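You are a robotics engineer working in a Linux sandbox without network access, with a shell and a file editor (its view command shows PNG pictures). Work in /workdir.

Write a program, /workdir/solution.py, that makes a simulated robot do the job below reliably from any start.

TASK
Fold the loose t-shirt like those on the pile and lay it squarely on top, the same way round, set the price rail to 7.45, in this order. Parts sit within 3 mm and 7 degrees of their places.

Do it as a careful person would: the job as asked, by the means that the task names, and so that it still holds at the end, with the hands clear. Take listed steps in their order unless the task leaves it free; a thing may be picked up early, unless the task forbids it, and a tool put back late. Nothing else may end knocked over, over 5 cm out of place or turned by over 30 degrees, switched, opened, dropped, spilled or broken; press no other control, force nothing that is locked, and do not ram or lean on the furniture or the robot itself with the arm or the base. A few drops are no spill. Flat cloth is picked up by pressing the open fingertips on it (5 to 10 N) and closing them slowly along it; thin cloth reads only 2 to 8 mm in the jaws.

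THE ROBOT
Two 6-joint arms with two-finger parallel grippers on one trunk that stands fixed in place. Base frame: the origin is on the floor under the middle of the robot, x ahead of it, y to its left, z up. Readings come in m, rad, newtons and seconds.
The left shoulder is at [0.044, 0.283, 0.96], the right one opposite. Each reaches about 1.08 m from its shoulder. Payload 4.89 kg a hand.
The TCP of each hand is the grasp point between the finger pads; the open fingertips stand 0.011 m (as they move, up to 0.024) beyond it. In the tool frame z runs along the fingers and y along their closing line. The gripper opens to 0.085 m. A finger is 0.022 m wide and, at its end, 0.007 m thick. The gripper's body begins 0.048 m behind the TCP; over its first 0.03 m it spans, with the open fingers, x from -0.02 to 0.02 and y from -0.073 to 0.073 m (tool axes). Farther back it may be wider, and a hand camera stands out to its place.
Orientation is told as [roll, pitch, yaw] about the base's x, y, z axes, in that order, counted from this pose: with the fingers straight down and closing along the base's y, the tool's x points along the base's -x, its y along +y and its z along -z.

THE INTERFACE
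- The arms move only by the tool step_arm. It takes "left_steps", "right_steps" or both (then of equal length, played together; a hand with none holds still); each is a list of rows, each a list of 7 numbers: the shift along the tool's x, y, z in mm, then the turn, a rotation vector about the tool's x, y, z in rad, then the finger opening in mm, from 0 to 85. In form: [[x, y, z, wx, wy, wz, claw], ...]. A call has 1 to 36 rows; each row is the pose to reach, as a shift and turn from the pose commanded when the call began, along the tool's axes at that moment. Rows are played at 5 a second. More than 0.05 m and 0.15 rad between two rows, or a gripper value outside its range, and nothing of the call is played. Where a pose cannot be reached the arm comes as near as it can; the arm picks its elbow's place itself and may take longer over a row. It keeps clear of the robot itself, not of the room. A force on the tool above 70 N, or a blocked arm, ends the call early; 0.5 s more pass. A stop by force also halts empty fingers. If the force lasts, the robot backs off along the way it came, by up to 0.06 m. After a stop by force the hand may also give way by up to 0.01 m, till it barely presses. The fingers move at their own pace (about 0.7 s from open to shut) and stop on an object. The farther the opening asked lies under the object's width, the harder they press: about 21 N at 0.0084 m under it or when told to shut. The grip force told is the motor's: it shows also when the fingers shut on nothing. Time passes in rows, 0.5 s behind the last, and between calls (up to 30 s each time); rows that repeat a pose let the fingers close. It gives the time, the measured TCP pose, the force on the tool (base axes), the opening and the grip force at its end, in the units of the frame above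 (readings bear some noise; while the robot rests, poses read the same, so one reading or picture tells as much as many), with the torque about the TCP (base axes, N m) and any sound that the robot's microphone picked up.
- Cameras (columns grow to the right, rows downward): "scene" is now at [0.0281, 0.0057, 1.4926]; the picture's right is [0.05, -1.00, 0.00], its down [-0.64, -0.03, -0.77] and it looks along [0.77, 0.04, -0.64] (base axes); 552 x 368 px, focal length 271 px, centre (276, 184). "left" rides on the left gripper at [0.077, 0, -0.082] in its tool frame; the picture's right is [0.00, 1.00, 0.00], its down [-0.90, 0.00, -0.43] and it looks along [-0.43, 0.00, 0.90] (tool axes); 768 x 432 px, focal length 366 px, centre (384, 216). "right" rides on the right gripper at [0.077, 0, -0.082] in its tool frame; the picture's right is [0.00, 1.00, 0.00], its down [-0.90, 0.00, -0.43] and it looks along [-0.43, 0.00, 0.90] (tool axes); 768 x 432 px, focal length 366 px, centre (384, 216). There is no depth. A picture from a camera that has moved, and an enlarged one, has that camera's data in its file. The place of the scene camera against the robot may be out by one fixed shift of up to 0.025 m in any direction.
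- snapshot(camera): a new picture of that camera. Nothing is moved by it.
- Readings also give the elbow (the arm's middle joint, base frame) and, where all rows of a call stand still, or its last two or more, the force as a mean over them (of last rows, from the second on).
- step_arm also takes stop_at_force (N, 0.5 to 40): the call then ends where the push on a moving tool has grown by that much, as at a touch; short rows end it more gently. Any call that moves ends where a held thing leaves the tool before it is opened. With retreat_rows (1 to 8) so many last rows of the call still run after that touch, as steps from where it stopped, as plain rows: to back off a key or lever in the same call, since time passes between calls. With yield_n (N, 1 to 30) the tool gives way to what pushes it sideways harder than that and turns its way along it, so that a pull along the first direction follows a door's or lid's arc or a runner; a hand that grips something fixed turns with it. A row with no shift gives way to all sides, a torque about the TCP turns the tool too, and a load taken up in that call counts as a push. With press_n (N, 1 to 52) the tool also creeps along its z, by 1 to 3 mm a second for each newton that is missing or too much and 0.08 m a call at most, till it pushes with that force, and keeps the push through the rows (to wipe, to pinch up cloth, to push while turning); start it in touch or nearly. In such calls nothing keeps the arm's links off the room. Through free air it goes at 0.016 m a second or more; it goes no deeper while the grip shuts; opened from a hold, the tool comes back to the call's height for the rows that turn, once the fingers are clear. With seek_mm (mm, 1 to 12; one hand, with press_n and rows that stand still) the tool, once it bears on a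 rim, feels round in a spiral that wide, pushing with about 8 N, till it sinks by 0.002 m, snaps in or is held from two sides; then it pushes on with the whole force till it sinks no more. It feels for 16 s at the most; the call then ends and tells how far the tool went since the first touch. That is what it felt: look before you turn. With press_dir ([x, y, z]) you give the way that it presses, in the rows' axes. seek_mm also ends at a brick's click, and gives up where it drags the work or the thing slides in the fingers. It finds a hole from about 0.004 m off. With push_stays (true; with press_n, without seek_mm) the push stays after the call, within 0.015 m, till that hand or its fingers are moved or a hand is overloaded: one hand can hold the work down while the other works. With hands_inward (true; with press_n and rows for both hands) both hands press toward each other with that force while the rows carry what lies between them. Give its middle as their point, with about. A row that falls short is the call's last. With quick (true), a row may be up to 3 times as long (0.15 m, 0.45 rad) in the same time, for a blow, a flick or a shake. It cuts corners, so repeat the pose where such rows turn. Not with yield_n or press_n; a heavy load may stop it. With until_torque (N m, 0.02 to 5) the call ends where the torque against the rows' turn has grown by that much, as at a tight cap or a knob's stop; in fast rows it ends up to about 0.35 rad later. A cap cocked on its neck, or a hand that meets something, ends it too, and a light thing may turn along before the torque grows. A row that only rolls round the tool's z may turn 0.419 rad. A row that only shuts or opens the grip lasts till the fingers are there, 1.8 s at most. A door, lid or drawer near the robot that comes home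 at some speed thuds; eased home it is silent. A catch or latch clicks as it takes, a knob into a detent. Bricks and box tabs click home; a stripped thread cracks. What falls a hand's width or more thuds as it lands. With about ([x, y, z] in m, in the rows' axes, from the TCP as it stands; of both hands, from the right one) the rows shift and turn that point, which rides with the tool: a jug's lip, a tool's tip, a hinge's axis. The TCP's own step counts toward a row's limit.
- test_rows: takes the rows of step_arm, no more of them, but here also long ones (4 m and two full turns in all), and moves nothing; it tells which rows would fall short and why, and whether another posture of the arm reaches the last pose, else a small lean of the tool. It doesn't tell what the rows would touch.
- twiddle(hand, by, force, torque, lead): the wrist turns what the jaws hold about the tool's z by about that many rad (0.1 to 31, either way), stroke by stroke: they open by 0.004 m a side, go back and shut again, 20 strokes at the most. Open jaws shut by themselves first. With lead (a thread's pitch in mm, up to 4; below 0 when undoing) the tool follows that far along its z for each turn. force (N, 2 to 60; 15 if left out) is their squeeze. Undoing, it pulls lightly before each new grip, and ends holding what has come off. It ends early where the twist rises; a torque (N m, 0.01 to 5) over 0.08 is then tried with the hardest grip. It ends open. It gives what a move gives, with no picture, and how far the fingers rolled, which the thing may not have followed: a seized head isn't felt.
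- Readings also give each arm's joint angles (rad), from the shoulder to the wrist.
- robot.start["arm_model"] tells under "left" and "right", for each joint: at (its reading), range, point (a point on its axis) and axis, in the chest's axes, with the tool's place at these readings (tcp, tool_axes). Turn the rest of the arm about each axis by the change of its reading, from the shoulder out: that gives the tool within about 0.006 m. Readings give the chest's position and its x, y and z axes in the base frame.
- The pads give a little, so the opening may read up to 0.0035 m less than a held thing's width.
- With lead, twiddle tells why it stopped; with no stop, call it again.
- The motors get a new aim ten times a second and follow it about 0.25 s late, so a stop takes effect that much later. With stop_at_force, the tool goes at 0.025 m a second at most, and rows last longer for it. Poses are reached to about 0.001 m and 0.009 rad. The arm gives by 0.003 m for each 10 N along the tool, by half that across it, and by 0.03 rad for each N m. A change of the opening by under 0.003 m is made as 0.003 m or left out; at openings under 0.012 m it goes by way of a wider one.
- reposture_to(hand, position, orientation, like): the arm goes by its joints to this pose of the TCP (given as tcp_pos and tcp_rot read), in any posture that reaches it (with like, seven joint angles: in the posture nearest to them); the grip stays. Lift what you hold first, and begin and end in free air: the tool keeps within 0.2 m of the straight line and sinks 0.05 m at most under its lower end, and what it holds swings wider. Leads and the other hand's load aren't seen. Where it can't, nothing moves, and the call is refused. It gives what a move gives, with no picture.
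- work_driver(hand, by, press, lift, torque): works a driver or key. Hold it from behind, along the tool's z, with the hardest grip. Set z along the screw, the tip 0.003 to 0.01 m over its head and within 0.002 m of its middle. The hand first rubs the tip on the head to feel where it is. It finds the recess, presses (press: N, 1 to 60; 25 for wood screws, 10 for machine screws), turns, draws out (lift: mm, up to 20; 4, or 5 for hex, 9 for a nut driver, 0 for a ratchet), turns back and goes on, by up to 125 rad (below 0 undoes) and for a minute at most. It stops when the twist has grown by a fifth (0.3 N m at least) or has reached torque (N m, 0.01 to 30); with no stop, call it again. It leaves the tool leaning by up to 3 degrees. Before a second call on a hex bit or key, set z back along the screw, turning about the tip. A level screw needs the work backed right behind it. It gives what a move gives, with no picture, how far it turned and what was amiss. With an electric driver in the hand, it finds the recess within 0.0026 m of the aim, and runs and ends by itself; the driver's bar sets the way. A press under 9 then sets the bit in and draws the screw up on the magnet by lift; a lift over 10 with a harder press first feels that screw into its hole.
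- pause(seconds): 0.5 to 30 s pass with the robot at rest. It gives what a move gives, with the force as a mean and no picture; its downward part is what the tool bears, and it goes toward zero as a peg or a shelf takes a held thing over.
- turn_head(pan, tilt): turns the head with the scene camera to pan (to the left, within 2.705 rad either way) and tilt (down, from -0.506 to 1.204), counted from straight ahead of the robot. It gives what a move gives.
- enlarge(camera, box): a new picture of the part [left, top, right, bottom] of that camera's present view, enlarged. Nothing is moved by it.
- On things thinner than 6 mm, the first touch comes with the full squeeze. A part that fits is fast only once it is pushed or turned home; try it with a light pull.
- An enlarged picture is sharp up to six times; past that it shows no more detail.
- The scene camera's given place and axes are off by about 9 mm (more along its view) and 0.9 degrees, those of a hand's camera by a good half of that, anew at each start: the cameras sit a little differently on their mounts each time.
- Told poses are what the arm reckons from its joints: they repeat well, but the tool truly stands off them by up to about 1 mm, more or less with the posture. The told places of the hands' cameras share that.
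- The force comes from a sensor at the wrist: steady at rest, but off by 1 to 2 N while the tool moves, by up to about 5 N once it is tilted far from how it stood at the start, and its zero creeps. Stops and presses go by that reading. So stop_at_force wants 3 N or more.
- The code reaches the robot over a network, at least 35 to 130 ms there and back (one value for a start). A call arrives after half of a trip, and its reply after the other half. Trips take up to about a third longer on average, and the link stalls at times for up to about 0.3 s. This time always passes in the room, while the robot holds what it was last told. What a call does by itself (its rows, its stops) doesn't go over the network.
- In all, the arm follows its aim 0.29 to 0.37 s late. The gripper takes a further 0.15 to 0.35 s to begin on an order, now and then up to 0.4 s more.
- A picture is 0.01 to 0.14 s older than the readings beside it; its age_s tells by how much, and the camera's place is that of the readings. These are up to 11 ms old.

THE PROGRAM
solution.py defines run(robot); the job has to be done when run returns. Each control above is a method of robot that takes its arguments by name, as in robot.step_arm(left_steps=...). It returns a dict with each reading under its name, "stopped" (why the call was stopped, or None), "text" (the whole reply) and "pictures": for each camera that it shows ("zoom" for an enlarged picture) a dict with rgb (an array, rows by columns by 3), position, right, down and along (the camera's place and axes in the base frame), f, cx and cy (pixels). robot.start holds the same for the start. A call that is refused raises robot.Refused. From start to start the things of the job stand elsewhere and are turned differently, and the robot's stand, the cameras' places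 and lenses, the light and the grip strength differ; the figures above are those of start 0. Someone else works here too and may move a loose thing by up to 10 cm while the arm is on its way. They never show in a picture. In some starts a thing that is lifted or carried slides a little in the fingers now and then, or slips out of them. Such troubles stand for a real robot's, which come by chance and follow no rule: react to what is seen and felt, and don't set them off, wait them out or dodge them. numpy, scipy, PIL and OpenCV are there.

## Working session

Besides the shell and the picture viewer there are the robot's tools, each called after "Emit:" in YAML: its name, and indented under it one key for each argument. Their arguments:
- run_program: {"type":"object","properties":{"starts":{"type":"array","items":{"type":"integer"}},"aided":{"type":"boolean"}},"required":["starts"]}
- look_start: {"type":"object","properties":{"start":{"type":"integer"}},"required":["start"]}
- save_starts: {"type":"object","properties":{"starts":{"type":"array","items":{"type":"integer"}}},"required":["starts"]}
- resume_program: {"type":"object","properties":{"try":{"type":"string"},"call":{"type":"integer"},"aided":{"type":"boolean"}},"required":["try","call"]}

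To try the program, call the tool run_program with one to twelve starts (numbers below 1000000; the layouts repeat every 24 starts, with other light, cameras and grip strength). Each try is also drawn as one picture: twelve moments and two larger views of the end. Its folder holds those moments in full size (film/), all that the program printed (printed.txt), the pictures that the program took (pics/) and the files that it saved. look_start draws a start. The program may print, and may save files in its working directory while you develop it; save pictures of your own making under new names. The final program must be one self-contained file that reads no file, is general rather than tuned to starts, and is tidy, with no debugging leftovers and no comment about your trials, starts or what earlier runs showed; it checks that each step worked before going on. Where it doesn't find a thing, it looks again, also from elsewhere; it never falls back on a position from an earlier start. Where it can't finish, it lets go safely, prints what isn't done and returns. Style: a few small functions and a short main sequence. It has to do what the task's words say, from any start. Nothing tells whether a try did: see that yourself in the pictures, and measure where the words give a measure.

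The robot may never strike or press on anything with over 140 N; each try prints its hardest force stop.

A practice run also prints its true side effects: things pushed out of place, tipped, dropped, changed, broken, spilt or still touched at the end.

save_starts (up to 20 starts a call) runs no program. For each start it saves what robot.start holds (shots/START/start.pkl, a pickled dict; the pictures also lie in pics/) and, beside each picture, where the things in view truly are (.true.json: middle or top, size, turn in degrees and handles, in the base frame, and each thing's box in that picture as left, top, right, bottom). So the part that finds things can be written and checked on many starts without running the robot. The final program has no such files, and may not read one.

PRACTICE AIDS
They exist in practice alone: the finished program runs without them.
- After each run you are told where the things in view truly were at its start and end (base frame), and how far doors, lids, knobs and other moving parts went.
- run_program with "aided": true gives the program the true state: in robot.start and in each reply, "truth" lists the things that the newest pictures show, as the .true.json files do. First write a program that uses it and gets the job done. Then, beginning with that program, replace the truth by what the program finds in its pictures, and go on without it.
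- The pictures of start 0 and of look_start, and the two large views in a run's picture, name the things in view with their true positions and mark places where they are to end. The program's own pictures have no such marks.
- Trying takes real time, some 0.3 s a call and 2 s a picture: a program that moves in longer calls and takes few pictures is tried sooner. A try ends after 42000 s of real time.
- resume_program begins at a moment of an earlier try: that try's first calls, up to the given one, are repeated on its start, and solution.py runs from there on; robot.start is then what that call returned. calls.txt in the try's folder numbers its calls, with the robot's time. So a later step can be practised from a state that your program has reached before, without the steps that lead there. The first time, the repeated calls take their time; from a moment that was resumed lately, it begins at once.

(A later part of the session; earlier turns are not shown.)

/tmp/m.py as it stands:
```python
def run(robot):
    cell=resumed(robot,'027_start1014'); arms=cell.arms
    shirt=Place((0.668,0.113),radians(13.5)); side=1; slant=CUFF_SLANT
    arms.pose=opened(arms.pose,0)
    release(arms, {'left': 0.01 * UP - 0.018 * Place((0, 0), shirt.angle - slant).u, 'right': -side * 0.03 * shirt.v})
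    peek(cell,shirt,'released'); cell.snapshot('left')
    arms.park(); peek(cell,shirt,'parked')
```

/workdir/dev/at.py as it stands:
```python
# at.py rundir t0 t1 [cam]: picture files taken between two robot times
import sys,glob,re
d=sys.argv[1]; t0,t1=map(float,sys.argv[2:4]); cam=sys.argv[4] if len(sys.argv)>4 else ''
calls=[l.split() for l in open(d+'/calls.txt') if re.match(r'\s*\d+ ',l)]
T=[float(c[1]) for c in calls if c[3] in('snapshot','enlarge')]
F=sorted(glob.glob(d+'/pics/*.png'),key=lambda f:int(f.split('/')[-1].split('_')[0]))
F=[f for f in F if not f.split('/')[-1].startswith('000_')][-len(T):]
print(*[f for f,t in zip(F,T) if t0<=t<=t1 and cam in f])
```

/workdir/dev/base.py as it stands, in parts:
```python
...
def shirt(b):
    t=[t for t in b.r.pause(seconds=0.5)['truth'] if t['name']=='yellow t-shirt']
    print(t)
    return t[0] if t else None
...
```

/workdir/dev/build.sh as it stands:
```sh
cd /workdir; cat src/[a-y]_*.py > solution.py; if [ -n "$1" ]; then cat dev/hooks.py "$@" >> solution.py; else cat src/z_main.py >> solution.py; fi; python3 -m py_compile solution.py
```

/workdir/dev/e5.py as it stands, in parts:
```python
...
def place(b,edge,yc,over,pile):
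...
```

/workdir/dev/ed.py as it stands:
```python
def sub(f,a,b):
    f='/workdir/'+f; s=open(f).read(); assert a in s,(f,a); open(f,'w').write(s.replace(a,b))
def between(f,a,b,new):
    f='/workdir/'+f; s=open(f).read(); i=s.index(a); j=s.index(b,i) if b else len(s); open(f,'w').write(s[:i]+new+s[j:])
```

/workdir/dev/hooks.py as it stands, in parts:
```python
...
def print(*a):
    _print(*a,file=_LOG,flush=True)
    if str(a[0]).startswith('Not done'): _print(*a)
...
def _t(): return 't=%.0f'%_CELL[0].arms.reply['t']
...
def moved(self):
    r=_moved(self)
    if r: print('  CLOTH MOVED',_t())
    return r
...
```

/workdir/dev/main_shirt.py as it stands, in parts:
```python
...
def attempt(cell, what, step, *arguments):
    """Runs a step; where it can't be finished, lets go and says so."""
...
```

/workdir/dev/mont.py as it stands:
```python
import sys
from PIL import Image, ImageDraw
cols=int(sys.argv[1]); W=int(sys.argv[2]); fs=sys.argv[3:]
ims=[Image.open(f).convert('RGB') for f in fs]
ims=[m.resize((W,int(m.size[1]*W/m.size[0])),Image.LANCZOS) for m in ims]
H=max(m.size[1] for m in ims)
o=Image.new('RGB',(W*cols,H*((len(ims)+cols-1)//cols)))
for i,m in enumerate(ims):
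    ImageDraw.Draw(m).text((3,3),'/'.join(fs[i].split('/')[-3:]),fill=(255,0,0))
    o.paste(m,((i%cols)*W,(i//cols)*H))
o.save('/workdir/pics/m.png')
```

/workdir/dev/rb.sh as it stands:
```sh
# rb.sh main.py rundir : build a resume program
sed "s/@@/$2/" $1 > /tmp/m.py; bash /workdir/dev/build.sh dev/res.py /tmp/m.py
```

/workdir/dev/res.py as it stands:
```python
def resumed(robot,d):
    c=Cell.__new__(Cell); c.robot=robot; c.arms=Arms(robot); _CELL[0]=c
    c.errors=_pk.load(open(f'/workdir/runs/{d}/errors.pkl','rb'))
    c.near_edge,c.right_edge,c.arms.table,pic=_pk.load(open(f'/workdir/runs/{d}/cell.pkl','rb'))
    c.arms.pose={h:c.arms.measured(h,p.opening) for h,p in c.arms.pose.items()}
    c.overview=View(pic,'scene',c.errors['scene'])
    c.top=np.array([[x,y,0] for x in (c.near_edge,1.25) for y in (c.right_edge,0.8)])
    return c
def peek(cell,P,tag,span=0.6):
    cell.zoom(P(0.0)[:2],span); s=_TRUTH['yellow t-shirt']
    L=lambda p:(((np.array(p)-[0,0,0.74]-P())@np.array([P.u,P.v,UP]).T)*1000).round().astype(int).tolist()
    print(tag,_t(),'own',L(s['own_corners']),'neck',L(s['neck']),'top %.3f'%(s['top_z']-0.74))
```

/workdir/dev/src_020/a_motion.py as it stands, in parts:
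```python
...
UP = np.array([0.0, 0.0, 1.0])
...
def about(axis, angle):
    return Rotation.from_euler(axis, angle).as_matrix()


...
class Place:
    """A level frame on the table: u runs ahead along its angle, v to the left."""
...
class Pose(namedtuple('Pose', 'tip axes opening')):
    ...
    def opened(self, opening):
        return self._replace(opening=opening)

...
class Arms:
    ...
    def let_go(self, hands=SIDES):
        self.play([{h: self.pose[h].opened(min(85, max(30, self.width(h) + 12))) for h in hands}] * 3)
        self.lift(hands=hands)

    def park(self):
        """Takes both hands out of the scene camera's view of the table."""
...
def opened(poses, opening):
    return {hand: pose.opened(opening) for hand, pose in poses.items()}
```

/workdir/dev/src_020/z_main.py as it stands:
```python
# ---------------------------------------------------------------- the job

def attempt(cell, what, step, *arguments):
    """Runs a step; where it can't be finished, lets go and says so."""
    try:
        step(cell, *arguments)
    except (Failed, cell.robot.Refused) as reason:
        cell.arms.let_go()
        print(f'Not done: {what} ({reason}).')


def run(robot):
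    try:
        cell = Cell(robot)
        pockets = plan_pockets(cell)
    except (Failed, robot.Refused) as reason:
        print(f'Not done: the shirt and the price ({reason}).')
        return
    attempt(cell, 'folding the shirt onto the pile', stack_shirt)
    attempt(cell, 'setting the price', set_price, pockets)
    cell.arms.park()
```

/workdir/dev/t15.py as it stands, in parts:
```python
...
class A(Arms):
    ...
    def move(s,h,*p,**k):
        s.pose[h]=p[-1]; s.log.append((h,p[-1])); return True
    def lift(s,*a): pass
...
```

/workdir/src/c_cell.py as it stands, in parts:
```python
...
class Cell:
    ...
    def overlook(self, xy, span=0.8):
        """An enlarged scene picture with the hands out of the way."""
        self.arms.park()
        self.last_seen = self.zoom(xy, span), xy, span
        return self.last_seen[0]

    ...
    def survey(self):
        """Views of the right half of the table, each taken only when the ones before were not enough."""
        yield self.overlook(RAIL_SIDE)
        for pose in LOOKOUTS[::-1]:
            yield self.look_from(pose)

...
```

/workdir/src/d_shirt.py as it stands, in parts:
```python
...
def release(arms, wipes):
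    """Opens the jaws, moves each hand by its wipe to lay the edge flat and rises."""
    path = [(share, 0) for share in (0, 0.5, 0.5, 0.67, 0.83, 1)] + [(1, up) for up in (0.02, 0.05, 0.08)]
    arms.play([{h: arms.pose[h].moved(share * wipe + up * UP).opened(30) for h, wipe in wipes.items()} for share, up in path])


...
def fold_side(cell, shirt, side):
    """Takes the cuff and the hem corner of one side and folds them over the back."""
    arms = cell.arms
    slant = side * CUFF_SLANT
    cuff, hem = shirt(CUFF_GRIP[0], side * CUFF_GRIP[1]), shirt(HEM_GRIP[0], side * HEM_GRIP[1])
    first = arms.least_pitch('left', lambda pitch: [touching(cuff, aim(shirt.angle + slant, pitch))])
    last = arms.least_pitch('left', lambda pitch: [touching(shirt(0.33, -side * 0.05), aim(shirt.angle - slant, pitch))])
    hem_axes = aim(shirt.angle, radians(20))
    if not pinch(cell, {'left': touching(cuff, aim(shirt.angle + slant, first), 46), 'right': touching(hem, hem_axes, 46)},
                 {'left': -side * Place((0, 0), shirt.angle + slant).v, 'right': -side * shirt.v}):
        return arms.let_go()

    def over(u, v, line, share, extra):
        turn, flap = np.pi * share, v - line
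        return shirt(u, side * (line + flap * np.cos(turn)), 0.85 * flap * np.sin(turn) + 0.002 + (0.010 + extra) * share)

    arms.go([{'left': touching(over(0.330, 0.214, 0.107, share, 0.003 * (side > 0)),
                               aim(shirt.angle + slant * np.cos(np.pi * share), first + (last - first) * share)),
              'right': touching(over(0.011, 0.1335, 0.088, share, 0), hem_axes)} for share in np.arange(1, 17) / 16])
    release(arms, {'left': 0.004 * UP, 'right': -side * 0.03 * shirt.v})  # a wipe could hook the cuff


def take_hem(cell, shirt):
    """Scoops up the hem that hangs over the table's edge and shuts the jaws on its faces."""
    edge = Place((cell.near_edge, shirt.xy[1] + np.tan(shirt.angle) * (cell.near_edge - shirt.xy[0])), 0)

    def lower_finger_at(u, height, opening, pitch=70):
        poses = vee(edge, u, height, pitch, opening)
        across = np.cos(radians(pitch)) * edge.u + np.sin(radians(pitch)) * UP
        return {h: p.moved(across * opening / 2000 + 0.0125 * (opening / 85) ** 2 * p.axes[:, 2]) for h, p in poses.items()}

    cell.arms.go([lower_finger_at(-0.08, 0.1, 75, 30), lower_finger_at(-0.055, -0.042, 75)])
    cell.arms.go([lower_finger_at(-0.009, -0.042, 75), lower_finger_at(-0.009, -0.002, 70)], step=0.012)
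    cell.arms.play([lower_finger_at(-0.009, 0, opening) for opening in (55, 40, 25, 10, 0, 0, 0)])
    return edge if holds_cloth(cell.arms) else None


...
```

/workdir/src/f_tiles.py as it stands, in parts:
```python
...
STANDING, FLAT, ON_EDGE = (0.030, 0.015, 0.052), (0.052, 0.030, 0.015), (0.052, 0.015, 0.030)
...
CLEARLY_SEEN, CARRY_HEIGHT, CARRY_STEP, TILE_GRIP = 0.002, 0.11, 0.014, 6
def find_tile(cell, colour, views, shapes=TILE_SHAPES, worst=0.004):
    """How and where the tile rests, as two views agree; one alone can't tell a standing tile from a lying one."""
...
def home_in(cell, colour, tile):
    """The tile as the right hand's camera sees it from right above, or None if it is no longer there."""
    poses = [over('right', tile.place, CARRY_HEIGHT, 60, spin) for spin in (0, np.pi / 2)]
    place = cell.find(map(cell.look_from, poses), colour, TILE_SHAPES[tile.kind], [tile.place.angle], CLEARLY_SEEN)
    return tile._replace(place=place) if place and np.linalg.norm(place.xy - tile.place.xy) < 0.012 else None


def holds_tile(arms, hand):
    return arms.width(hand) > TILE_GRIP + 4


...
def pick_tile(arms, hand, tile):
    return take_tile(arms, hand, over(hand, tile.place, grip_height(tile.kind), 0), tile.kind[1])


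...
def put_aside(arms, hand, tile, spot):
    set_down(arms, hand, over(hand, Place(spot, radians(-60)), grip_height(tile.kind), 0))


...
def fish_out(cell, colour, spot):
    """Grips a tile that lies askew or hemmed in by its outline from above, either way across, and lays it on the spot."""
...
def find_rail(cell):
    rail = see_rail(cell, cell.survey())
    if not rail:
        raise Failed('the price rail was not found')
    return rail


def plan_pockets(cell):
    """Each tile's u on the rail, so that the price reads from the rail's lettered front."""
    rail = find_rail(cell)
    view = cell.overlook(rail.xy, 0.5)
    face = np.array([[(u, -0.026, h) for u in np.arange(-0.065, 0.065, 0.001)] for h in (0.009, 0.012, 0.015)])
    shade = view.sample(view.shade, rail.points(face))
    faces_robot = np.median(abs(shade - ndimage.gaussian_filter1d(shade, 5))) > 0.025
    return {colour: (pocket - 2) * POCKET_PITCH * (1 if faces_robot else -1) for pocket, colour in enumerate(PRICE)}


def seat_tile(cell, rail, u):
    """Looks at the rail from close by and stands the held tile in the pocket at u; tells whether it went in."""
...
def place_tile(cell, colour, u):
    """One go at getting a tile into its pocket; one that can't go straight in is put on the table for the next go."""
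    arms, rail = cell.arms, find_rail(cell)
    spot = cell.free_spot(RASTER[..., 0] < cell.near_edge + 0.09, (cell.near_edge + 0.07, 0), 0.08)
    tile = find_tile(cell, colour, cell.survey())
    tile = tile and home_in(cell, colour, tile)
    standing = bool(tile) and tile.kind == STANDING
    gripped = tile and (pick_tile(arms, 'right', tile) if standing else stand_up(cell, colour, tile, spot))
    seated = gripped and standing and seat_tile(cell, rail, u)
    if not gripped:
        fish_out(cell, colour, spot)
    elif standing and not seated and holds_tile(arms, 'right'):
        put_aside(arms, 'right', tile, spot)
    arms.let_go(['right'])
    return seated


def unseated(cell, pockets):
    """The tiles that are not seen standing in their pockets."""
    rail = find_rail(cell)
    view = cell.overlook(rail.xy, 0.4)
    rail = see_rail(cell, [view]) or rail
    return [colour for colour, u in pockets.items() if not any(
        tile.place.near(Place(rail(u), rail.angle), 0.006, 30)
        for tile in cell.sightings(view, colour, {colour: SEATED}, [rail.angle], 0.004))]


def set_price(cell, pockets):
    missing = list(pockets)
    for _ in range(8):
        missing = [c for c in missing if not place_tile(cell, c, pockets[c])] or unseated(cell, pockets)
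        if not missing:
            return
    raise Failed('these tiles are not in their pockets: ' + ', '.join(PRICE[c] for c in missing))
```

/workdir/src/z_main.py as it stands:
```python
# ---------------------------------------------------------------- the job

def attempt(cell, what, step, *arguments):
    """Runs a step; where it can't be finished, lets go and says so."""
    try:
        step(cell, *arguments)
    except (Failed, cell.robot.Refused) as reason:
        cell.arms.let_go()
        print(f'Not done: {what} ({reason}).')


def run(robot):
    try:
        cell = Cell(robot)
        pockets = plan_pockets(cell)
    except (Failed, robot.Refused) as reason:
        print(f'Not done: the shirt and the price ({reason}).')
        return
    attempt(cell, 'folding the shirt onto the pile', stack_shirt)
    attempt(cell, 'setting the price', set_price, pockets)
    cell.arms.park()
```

```bash
cd /workdir; python3 - <<'E'
import sys; sys.path.insert(0,'dev')
from ed import *
between('src/d_shirt.py',"    release(arms, {'left': 0.004","def take_hem","""    off_the_corner = 0.01 * UP - 0.018 * Place((0, 0), shirt.angle - slant).u
    release(arms, {'left': off_the_corner, 'right': -side * 0.03 * shirt.v})


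""")
sub('src/d_shirt.py','"""Opens the jaws, moves each hand by its wipe to lay the edge flat and rises."""','"""Opens the jaws, wipes each hand as given, to lay the edge flat or slip out of it, and rises."""')
E
cat > dev/g7.py <<'E'
def run(robot):
    cell=resumed(robot,'@@'); arms=cell.arms
    pockets=plan_pockets(cell); rail=find_rail(cell)
    drops={'green':(0.0,0.0,0.11,0.3),'black':(0.03,-0.04,0.09,1.2),'blue':(-0.06,0.034,0.07,0.7),'purple':(0.07,0.012,0.06,0.9)}
    for c,(u,v,h,a) in drops.items():
        tile=home_in(cell,c,find_tile(cell,c,cell.survey()))
        pick_tile(arms,'right',tile)
        p=over('right',Place(rail(u,v),rail.angle+a),h,TILE_GRIP)
        p=p._replace(axes=about('y',0.35)@p.axes)
        arms.move('right',p.moved(0.05*UP),p,p.opened(60),p.opened(60),p.opened(60),p.opened(60))
        arms.lift(0.15)
    cell.overlook(rail.xy,0.5)
    print('dropped',_t())
    attempt(cell,'price',set_price,pockets)
    arms.park()
E
bash dev/rb.sh dev/g7.py 027_start1013
```

```text
(no output)
```

Emit:
resume_program:
  try: "027_start1013"
  call: 162

```text
start 1013: the program crashed; ended at 439 s after 52 calls; force stops 0; side effects: none; picture: runs/033_start1013/film.png
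truly, at the start (base frame, m): yellow t-shirt middle [0.894, 0.246, 0.742], its own corners (two of the hem, then the upper outer ends) [[0.656, 0.091, 0.742], [0.672, 0.424, 0.742], [1.02, 0.487, 0.743], [0.998, -0.01, 0.743]], the middle of its top edge [1.097, 0.238, 0.742], 100% lying open; price rail middle [0.722, -0.24, 0.753], turned -89.0 degrees; green pound tile middle [0.655, -0.205, 0.766], turned 78.0 degrees; red seven tile middle [0.765, -0.02, 0.766], turned 93.0 degrees; black point tile middle [0.754, -0.419, 0.766], turned -49.0 degrees; blue four tile middle [0.757, -0.069, 0.766], turned -74.0 degrees; purple five tile middle [0.693, -0.374, 0.766], turned 58.0 degrees; folded yellow t-shirt middle [0.948, -0.249, 0.771], turned -83.0 degrees
truly, at the end (base frame, m): yellow t-shirt middle [0.941, -0.263, 0.798], its own corners (two of the hem, then the upper outer ends) [[0.994, -0.198, 0.792], [1.025, -0.272, 0.786], [0.972, -0.232, 0.802], [0.988, -0.282, 0.803]], the middle of its top edge [1.053, -0.265, 0.783], 28% lying open; price rail middle [0.722, -0.24, 0.753], turned -89.0 degrees; green pound tile middle [0.807, -0.165, 0.747], turned -110.0 degrees; red seven tile middle [0.705, -0.074, 0.766], turned -60.0 degrees; black point tile middle [0.606, -0.309, 0.747], turned -77.0 degrees; blue four tile middle [0.741, -0.182, 0.792], turned 143.0 degrees; purple five tile middle [0.724, -0.308, 0.792], turned -35.0 degrees; blue seed tube middle [0.736, -0.85, 0.769], turned -90.0 degrees; soil tamper middle [0.803, -0.85, 0.775], turned -90.0 degrees
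Traceback (most recent call last):
  File "solution.py", line 1157, in run
    attempt(cell,'price',set_price,pockets)
    ^^^^^^^
NameError: name 'attempt' is not defined
```

```bash
cd /workdir; cut -c1-150 runs/033*/log.txt
```

```text
home_in green -> up 1.2mm (0.655 -0.206 78.3) t=344 
home_in black -> up 1.9mm (0.754 -0.419 130.3) t=371 
home_in blue -> up 1.7mm (0.757 -0.070 106.5) t=395 
home_in purple -> up 0.9mm (0.693 -0.373 58.7) t=423 
dropped t=439
```

```bash
cd /workdir; tail -2 runs/033_start1013/calls.txt; cat > dev/g8.py <<'E'
def run(robot):
    cell=resumed(robot,'@@'); arms=cell.arms
    pockets=plan_pockets(cell)
    try: set_price(cell,pockets)
    except Failed as e: print('Not done',e)
    arms.park()
E
bash dev/rb.sh dev/g8.py 027_start1013; cp $(ls runs/033_start1013/pics/*zoom*.png | tail -1) pics/m.png
```

```text
213 439.4 s step_arm
214 439.4 s enlarge
```

View /workdir/pics/m.png

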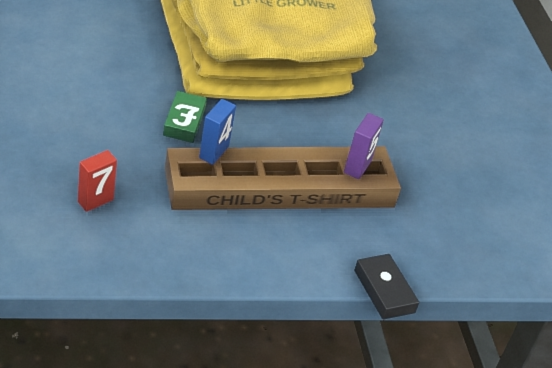

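Emit:
resume_program:
  try: "033_start1013"
  call: 214

```text
start 1013: the program ran to its end; ended at 1203 s after 380 calls; force stops 0; side effects: none; picture: runs/034_start1013/film.png
truly, at the start (base frame, m): yellow t-shirt middle [0.894, 0.246, 0.742], its own corners (two of the hem, then the upper outer ends) [[0.656, 0.091, 0.742], [0.672, 0.424, 0.742], [1.02, 0.487, 0.743], [0.998, -0.01, 0.743]], the middle of its top edge [1.097, 0.238, 0.742], 100% lying open; price rail middle [0.722, -0.24, 0.753], turned -89.0 degrees; green pound tile middle [0.655, -0.205, 0.766], turned 78.0 degrees; red seven tile middle [0.765, -0.02, 0.766], turned 93.0 degrees; black point tile middle [0.754, -0.419, 0.766], turned -49.0 degrees; blue four tile middle [0.757, -0.069, 0.766], turned -74.0 degrees; purple five tile middle [0.693, -0.374, 0.766], turned 58.0 degrees; folded yellow t-shirt middle [0.948, -0.249, 0.771], turned -83.0 degrees
truly, at the end (base frame, m): yellow t-shirt middle [0.942, -0.263, 0.798], its own corners (two of the hem, then the upper outer ends) [[0.995, -0.198, 0.792], [1.025, -0.272, 0.786], [0.973, -0.232, 0.801], [0.989, -0.282, 0.803]], the middle of its top edge [1.053, -0.265, 0.783], 27% lying open; price rail middle [0.722, -0.276, 0.753], turned -89.0 degrees; green pound tile middle [0.721, -0.199, 0.779], turned 91.0 degrees; red seven tile middle [0.721, -0.234, 0.782], turned 91.0 degrees; black point tile middle [0.68, -0.085, 0.766], turned 120.0 degrees; blue four tile middle [0.722, -0.307, 0.778], turned -89.0 degrees; purple five tile middle [0.723, -0.351, 0.779], turned 91.0 degrees; blue seed tube middle [0.736, -0.85, 0.769], turned -90.0 degrees; soil tamper middle [0.803, -0.85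, 0.775], turned -90.0 degrees
Not done these tiles are not in their pockets: point
```

```bash
cd /workdir; cut -c1-130 runs/034*/log.txt | head -70
```

```text
home_in green -> FLAT 1.5mm (0.807 -0.165 -19.5) t=448 
toward_top green -> (0.807 -0.165 160.5) t=451 
   TAKE FAILED right [ 0.809 -0.165  0.006] 5.1000000000000005
   TAKE FAILED right [ 0.805 -0.164  0.004] 6.8999999999999995
   TAKE FAILED right [ 0.804 -0.164  0.004] 6.3
fish_out green -> None t=506 
home_in red -> up 1.2mm (0.705 -0.073 120.4) t=517 
   set_down right [ 0.721 -0.201  0.046] short by 0.0102 [0.1, 0.3, -0.4] w 14.7 (right hand): the force on the tool changed
seat_tile -> True t=538 foot 0.0154 w 14.7
home_in black -> None t=572 
   TAKE FAILED right [ 0.602 -0.305  0.004] 6.0
fish_out black -> None t=610 
home_in blue -> up 1.6mm (0.804 -0.206 6.8) t=630 
   set_down right [ 0.722 -0.277  0.046] short by 0.0023 [-0.9, 0.9, 1.5] w 15.3  (right hand): the force on the tool change
seat_tile -> True t=649 foot 0.0153 w 15.3
home_in purple -> FLAT 1.8mm (0.721 -0.372 39.6) t=666 
toward_top purple -> (0.721 -0.372 219.6) t=670 
   set_down right [0.678 0.    0.025] short by -0.0009 [0.0, 1.1, 2.5] w 30.0 (right hand): the force on the tool changed
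home_in green -> FLAT 1.2mm (0.807 -0.165 -19.3) t=707 
toward_top green -> (0.807 -0.165 160.7) t=711 
   set_down right [0.68  0.094 0.025] short by -0.0007 [0.0, 1.4, 3.1] w 30.0 (right hand): the force on the tool changed
home_in black -> FLAT 1.5mm (0.662 -0.356 17.9) t=757 
toward_top black -> (0.662 -0.356 197.9) t=761 
   set_down right [ 0.64  -0.086  0.003] short by -0.0020 [-0.5, 0.9, 1.8] w 30.0 (right hand): the force on the tool changed
home_in purple -> up 1.0mm (0.676 -0.001 91.0) t=801 
   set_down right [ 0.723 -0.318  0.046] short by 0.0001 [-0.4, 0.7, 1.7] w 14.7  (right hand): the force on the tool change
seat_tile -> True t=822 foot 0.0131 w 14.7
home_in green -> up 1.4mm (0.680 0.093 90.2) t=845 
   set_down right [ 0.72  -0.166  0.046] short by 0.0100 [-0.4, 0.6, 1.1] w 14.7 (right hand): the force on the tool changed
seat_tile -> True t=886 foot 0.0127 w 14.7
home_in black -> FLAT 1.8mm (0.641 -0.087 120.6) t=904 
toward_top black -> (0.641 -0.087 300.6) t=905 
   set_down right [0.68  0.014 0.025] short by -0.0005 [-0.3, 0.4, 3.4] w 30.0 (right hand): the force on the tool changed
home_in black -> up 1.8mm (0.676 0.014 90.4) t=950 
   set_down right [ 0.72  -0.241  0.046] short by 0.0265 [0.2, 1.6, 1.8] w 14.7 (right hand): the force on the tool changed
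seat_tile -> False t=969 foot 0.0395 w 14.7
   set_down right [ 0.648 -0.074  0.033] short by -0.0001 [-0.1, 0.7, 1.3] w 14.7 (right hand): the force on the tool changed
home_in black -> up 2.0mm (0.648 -0.075 120.1) t=996 
   set_down right [ 0.72  -0.25   0.046] short by 0.0261 [-0.1, 1.2, 1.2] w 14.7 (right hand): the force on the tool changed
seat_tile -> False t=1015 foot 0.0391 w 14.7
   set_down right [0.68  0.018 0.033] short by -0.0006 [-0.1, 0.9, 1.4] w 14.7 (right hand): the force on the tool changed
home_in black -> up 1.9mm (0.679 0.018 119.8) t=1051 
   set_down right [ 0.72  -0.259  0.046] short by 0.0160 [-0.1, 0.5, 0.5] w 14.7 (right hand): the force on the tool changed
seat_tile -> False t=1090 foot 0.0213 w 14.7
   set_down right [ 0.68  -0.074  0.033] short by -0.0060 [-0.2, 0.7, 0.9] w 14.7 
home_in black -> EDGE 1.8mm (0.696 -0.105 115.3) t=1118 
toward_top black -> (0.696 -0.105 295.3) t=1122 
   set_down right [0.678 0.    0.025] short by -0.0006 [0.0, 1.2, 3.0] w 15.3 (right hand): the force on the tool changed
home_in black -> up 1.7mm (0.669 0.000 0.8) t=1167 
   set_down right [ 0.722 -0.265  0.046] short by 0.0256 [0.6, 1.2, 2.3] w 14.7 (right hand): the force on the tool changed
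seat_tile -> False t=1187 foot 0.0386 w 14.7
   set_down right [ 0.68  -0.084  0.033] short by 0.0002 [0.4, 0.5, 1.3] w 14.7 (right hand): the force on the tool changed
Not done these tiles are not in their pockets: point
```

```bash
cd /workdir; D=runs/034_start1013; python3 dev/mont.py 4 420 $(python3 dev/at.py $D 505 512 zoom | cut -d' ' -f1) $(python3 dev/at.py $D 540 548 zoom| cut -d' ' -f1) $(python3 dev/at.py $D 610 618 zoom| cut -d' ' -f1) $(python3 dev/at.py $D 628 631 right) $(python3 dev/at.py $D 650 658 zoom| cut -d' ' -f1) $(python3 dev/at.py $D 888 896 zoom| cut -d' ' -f1) $(python3 dev/at.py $D 955 969 right) $(python3 dev/at.py $D 1160 1170 zoom| cut -d' ' -f1) $(python3 dev/at.py $D 1172 1187 right)
```

```text
(no output)
```

View /workdir/pics/m.png

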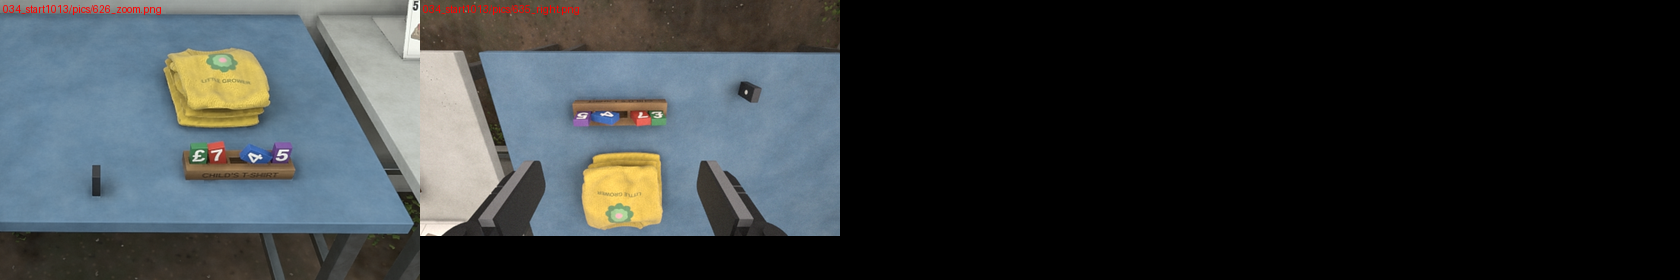

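```bash
cd /workdir; sed -i 's/^print(\*\[f for f,t in zip(F,T)/print(*[f for f,t in zip(F,T[-len(F):])/' dev/at.py; D=runs/034_start1013; z(){ python3 dev/at.py $D $1 $2 $3 | cut -d' ' -f1; }; python3 dev/mont.py 4 420 $(z 490 508 right) $(z 505 512 zoom) $(z 538 548 zoom) $(z 610 618 zoom) $(z 628 631 right) $(z 636 648 right) $(z 649 658 zoom) $(z 886 896 zoom)
```

```text
(no output)
```

View /workdir/pics/m.png

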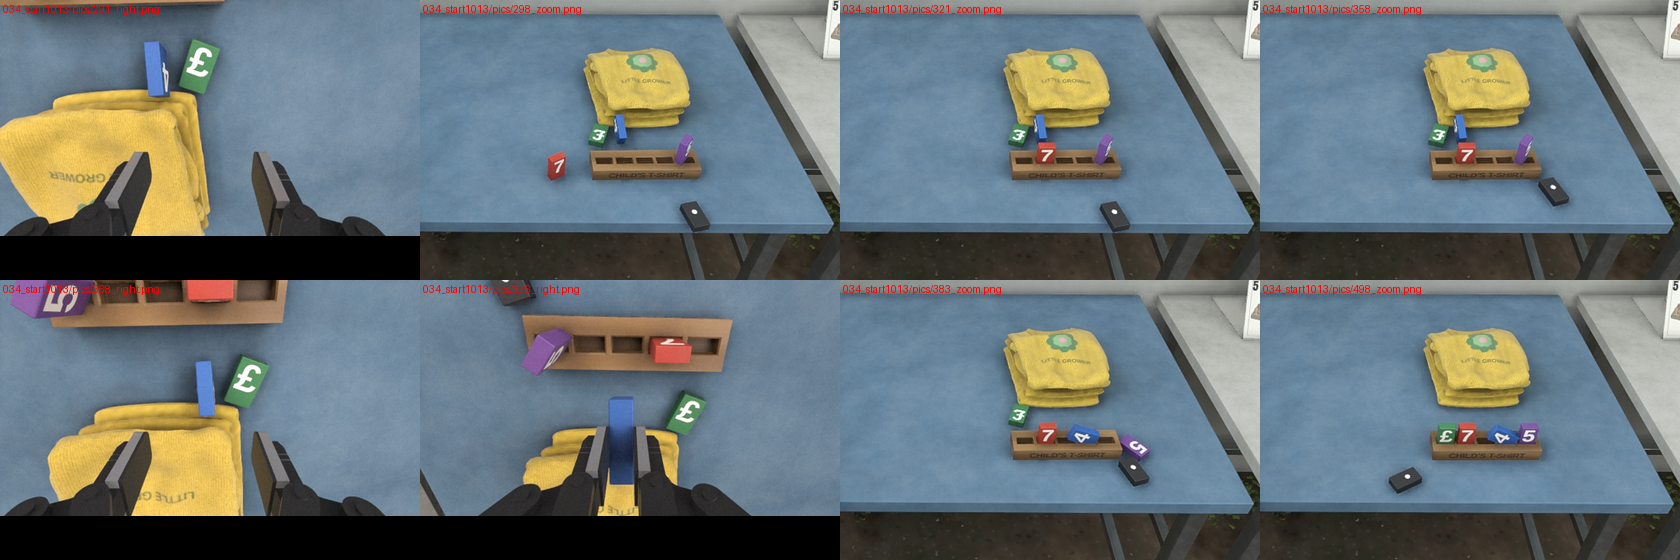

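```bash
cd /workdir; python3 - <<'E'
import sys; sys.path.insert(0,'dev')
from ed import *
sub('src/f_tiles.py',"""        missing = [c for c in missing if not place_tile(cell, c, pockets[c])] or unseated(cell, pockets)
""","""        for colour in missing:
            place_tile(cell, colour, pockets[colour])
        missing = unseated(cell, pockets)
""")
between('src/f_tiles.py',"    seated = gripped and standing","def unseated","""    if not gripped:
        fish_out(cell, colour, spot)
    elif standing and not seat_tile(cell, rail, u) and holds_tile(arms, 'right'):
        put_aside(arms, 'right', tile, spot)
    arms.let_go(['right'])


""")
E
cat > dev/g8.py <<'E'
def run(robot):
    cell=resumed(robot,'@@'); arms=cell.arms
    pockets=plan_pockets(cell)
    missing=unseated(cell,pockets)
    for _ in range(5):
        for c in missing: place_tile(cell,c,pockets[c])
        missing=unseated(cell,pockets)
        if not missing: break
    arms.park()
E
bash dev/rb.sh dev/g8.py 027_start1013; awk '$2>885 && $2<895' runs/034_start1013/calls.txt
```

```text
439 886.1 s step_arm
440 888.3 s step_arm
441 889.5 s step_arm
442 892.7 s step_arm
443 892.9 s enlarge
444 893.1 s enlarge
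445 893.3 s enlarge
```

Emit:
resume_program:
  try: "034_start1013"
  call: 443

```text
start 1013: the program ran to its end; ended at 1301 s after 218 calls; force stops 0; side effects: none; picture: runs/035_start1013/film.png
truly, at the start (base frame, m): yellow t-shirt middle [0.894, 0.246, 0.742], its own corners (two of the hem, then the upper outer ends) [[0.656, 0.091, 0.742], [0.672, 0.424, 0.742], [1.02, 0.487, 0.743], [0.998, -0.01, 0.743]], the middle of its top edge [1.097, 0.238, 0.742], 100% lying open; price rail middle [0.722, -0.24, 0.753], turned -89.0 degrees; green pound tile middle [0.655, -0.205, 0.766], turned 78.0 degrees; red seven tile middle [0.765, -0.02, 0.766], turned 93.0 degrees; black point tile middle [0.754, -0.419, 0.766], turned -49.0 degrees; blue four tile middle [0.757, -0.069, 0.766], turned -74.0 degrees; purple five tile middle [0.693, -0.374, 0.766], turned 58.0 degrees; folded yellow t-shirt middle [0.948, -0.249, 0.771], turned -83.0 degrees
truly, at the end (base frame, m): yellow t-shirt middle [0.942, -0.263, 0.798], its own corners (two of the hem, then the upper outer ends) [[0.995, -0.198, 0.792], [1.025, -0.272, 0.786], [0.973, -0.232, 0.801], [0.989, -0.282, 0.803]], the middle of its top edge [1.053, -0.265, 0.783], 27% lying open; price rail middle [0.726, -0.26, 0.753], turned -88.0 degrees; green pound tile middle [0.722, -0.184, 0.779], turned 92.0 degrees; red seven tile middle [0.724, -0.222, 0.779], turned 92.0 degrees; black point tile middle [0.725, -0.26, 0.779], turned -88.0 degrees; blue four tile middle [0.673, -0.016, 0.766], turned -180.0 degrees; purple five tile middle [0.729, -0.336, 0.779], turned 92.0 degrees; blue seed tube middle [0.736, -0.85, 0.769], turned -90.0 degrees; soil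 tamper middle [0.803, -0.85, 0.775], turned -90.0 degrees
```

```bash
cd /workdir; cut -c1-130 runs/035*/log.txt | head -50
```

```text
unseated -> ['black', 'blue'] t=893 
home_in black -> FLAT 1.9mm (0.641 -0.087 119.8) t=904 
toward_top black -> (0.641 -0.087 299.8) t=906 
   set_down right [0.68  0.014 0.025] short by 0.0005 [-0.1, 0.5, 3.4] w 30.0 (right hand): the force on the tool changed
home_in blue -> up 3.0mm (0.722 -0.266 89.6) t=952 
   set_down right [ 0.723 -0.279  0.046] short by -0.0060 [-0.3, 1.4, 1.7] w 14.7 
seat_tile -> True t=972 foot 0.0070 w 14.7
unseated -> ['black', 'blue'] t=978 
home_in black -> up 1.8mm (0.679 0.013 90.2) t=997 
   set_down right [ 0.722 -0.25   0.046] short by 0.0122 [-0.6, 0.2, 0.3] w 14.7 (right hand): the force on the tool changed
seat_tile -> False t=1036 foot 0.0212 w 14.7
   set_down right [ 0.658 -0.078  0.033] short by -0.0060 [-0.4, 0.4, 1.0] w 14.7 
home_in blue -> up 3.4mm (0.724 -0.284 90.5) t=1073 
   set_down right [ 0.723 -0.298  0.046] short by -0.0060 [0.1, 0.6, 1.2] w 14.7 
seat_tile -> True t=1093 foot 0.0070 w 14.7
unseated -> ['black', 'blue'] t=1099 
home_in black -> up 1.8mm (0.657 -0.077 120.8) t=1106 
   set_down right [ 0.722 -0.26   0.046] short by 0.0086 [0.8, 0.1, 1.5] w 14.7 (right hand): the force on the tool changed
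  NOT ARRIVED t=1131 stopped in row 5 (right hand): it sank and bears again, or is held fro {'press_n': 5, 'seek_mm': 4} right wan
seat_tile -> True t=1131 foot 0.0114 w 14.7
home_in blue -> None t=1159 
   set_down right [0.678 0.    0.004] short by 0.0064 [0.2, 0.8, 1.8] w 15.3  (right hand): the force on the tool change
fish_out blue -> None t=1203 
unseated -> ['blue'] t=1210 
home_in blue -> EDGE 0.7mm (0.658 -0.000 0.2) t=1225 
toward_top blue -> (0.658 -0.000 0.2) t=1228 
   set_down right [0.68  0.088 0.011] short by 0.0002 [0.5, 0.6, 1.6] w 14.7 (right hand): the force on the tool changed
unseated -> ['blue'] t=1254 
home_in blue -> EDGE 1.0mm (0.681 0.088 119.8) t=1269 
toward_top blue -> (0.681 0.088 119.8) t=1273 
   set_down right [ 0.68  -0.016  0.025] short by -0.0015 [1.1, 1.1, 2.4] w 14.7 (right hand): the force on the tool changed
unseated -> ['blue'] t=1301 
```

```bash
cd /workdir; python3 - <<'E'
import sys; sys.path.insert(0,'dev')
from ed import *
sub('src/f_tiles.py',"""    tile = tile and home_in(cell, colour, tile)
    standing = bool(tile) and tile.kind == STANDING
""","""    tile = tile and not on_rail(rail, tile.place) and home_in(cell, colour, tile)
    standing = tile and tile.kind == STANDING
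""")
sub('src/f_tiles.py',"def plan_pockets(cell):","""def on_rail(rail, place):
    return abs((place() - rail()) @ rail.u) < 0.1 and abs((place() - rail()) @ rail.v) < 0.026


def plan_pockets(cell):""")
E
bash dev/build.sh src/z_main.py
```

```text
(no output)
```

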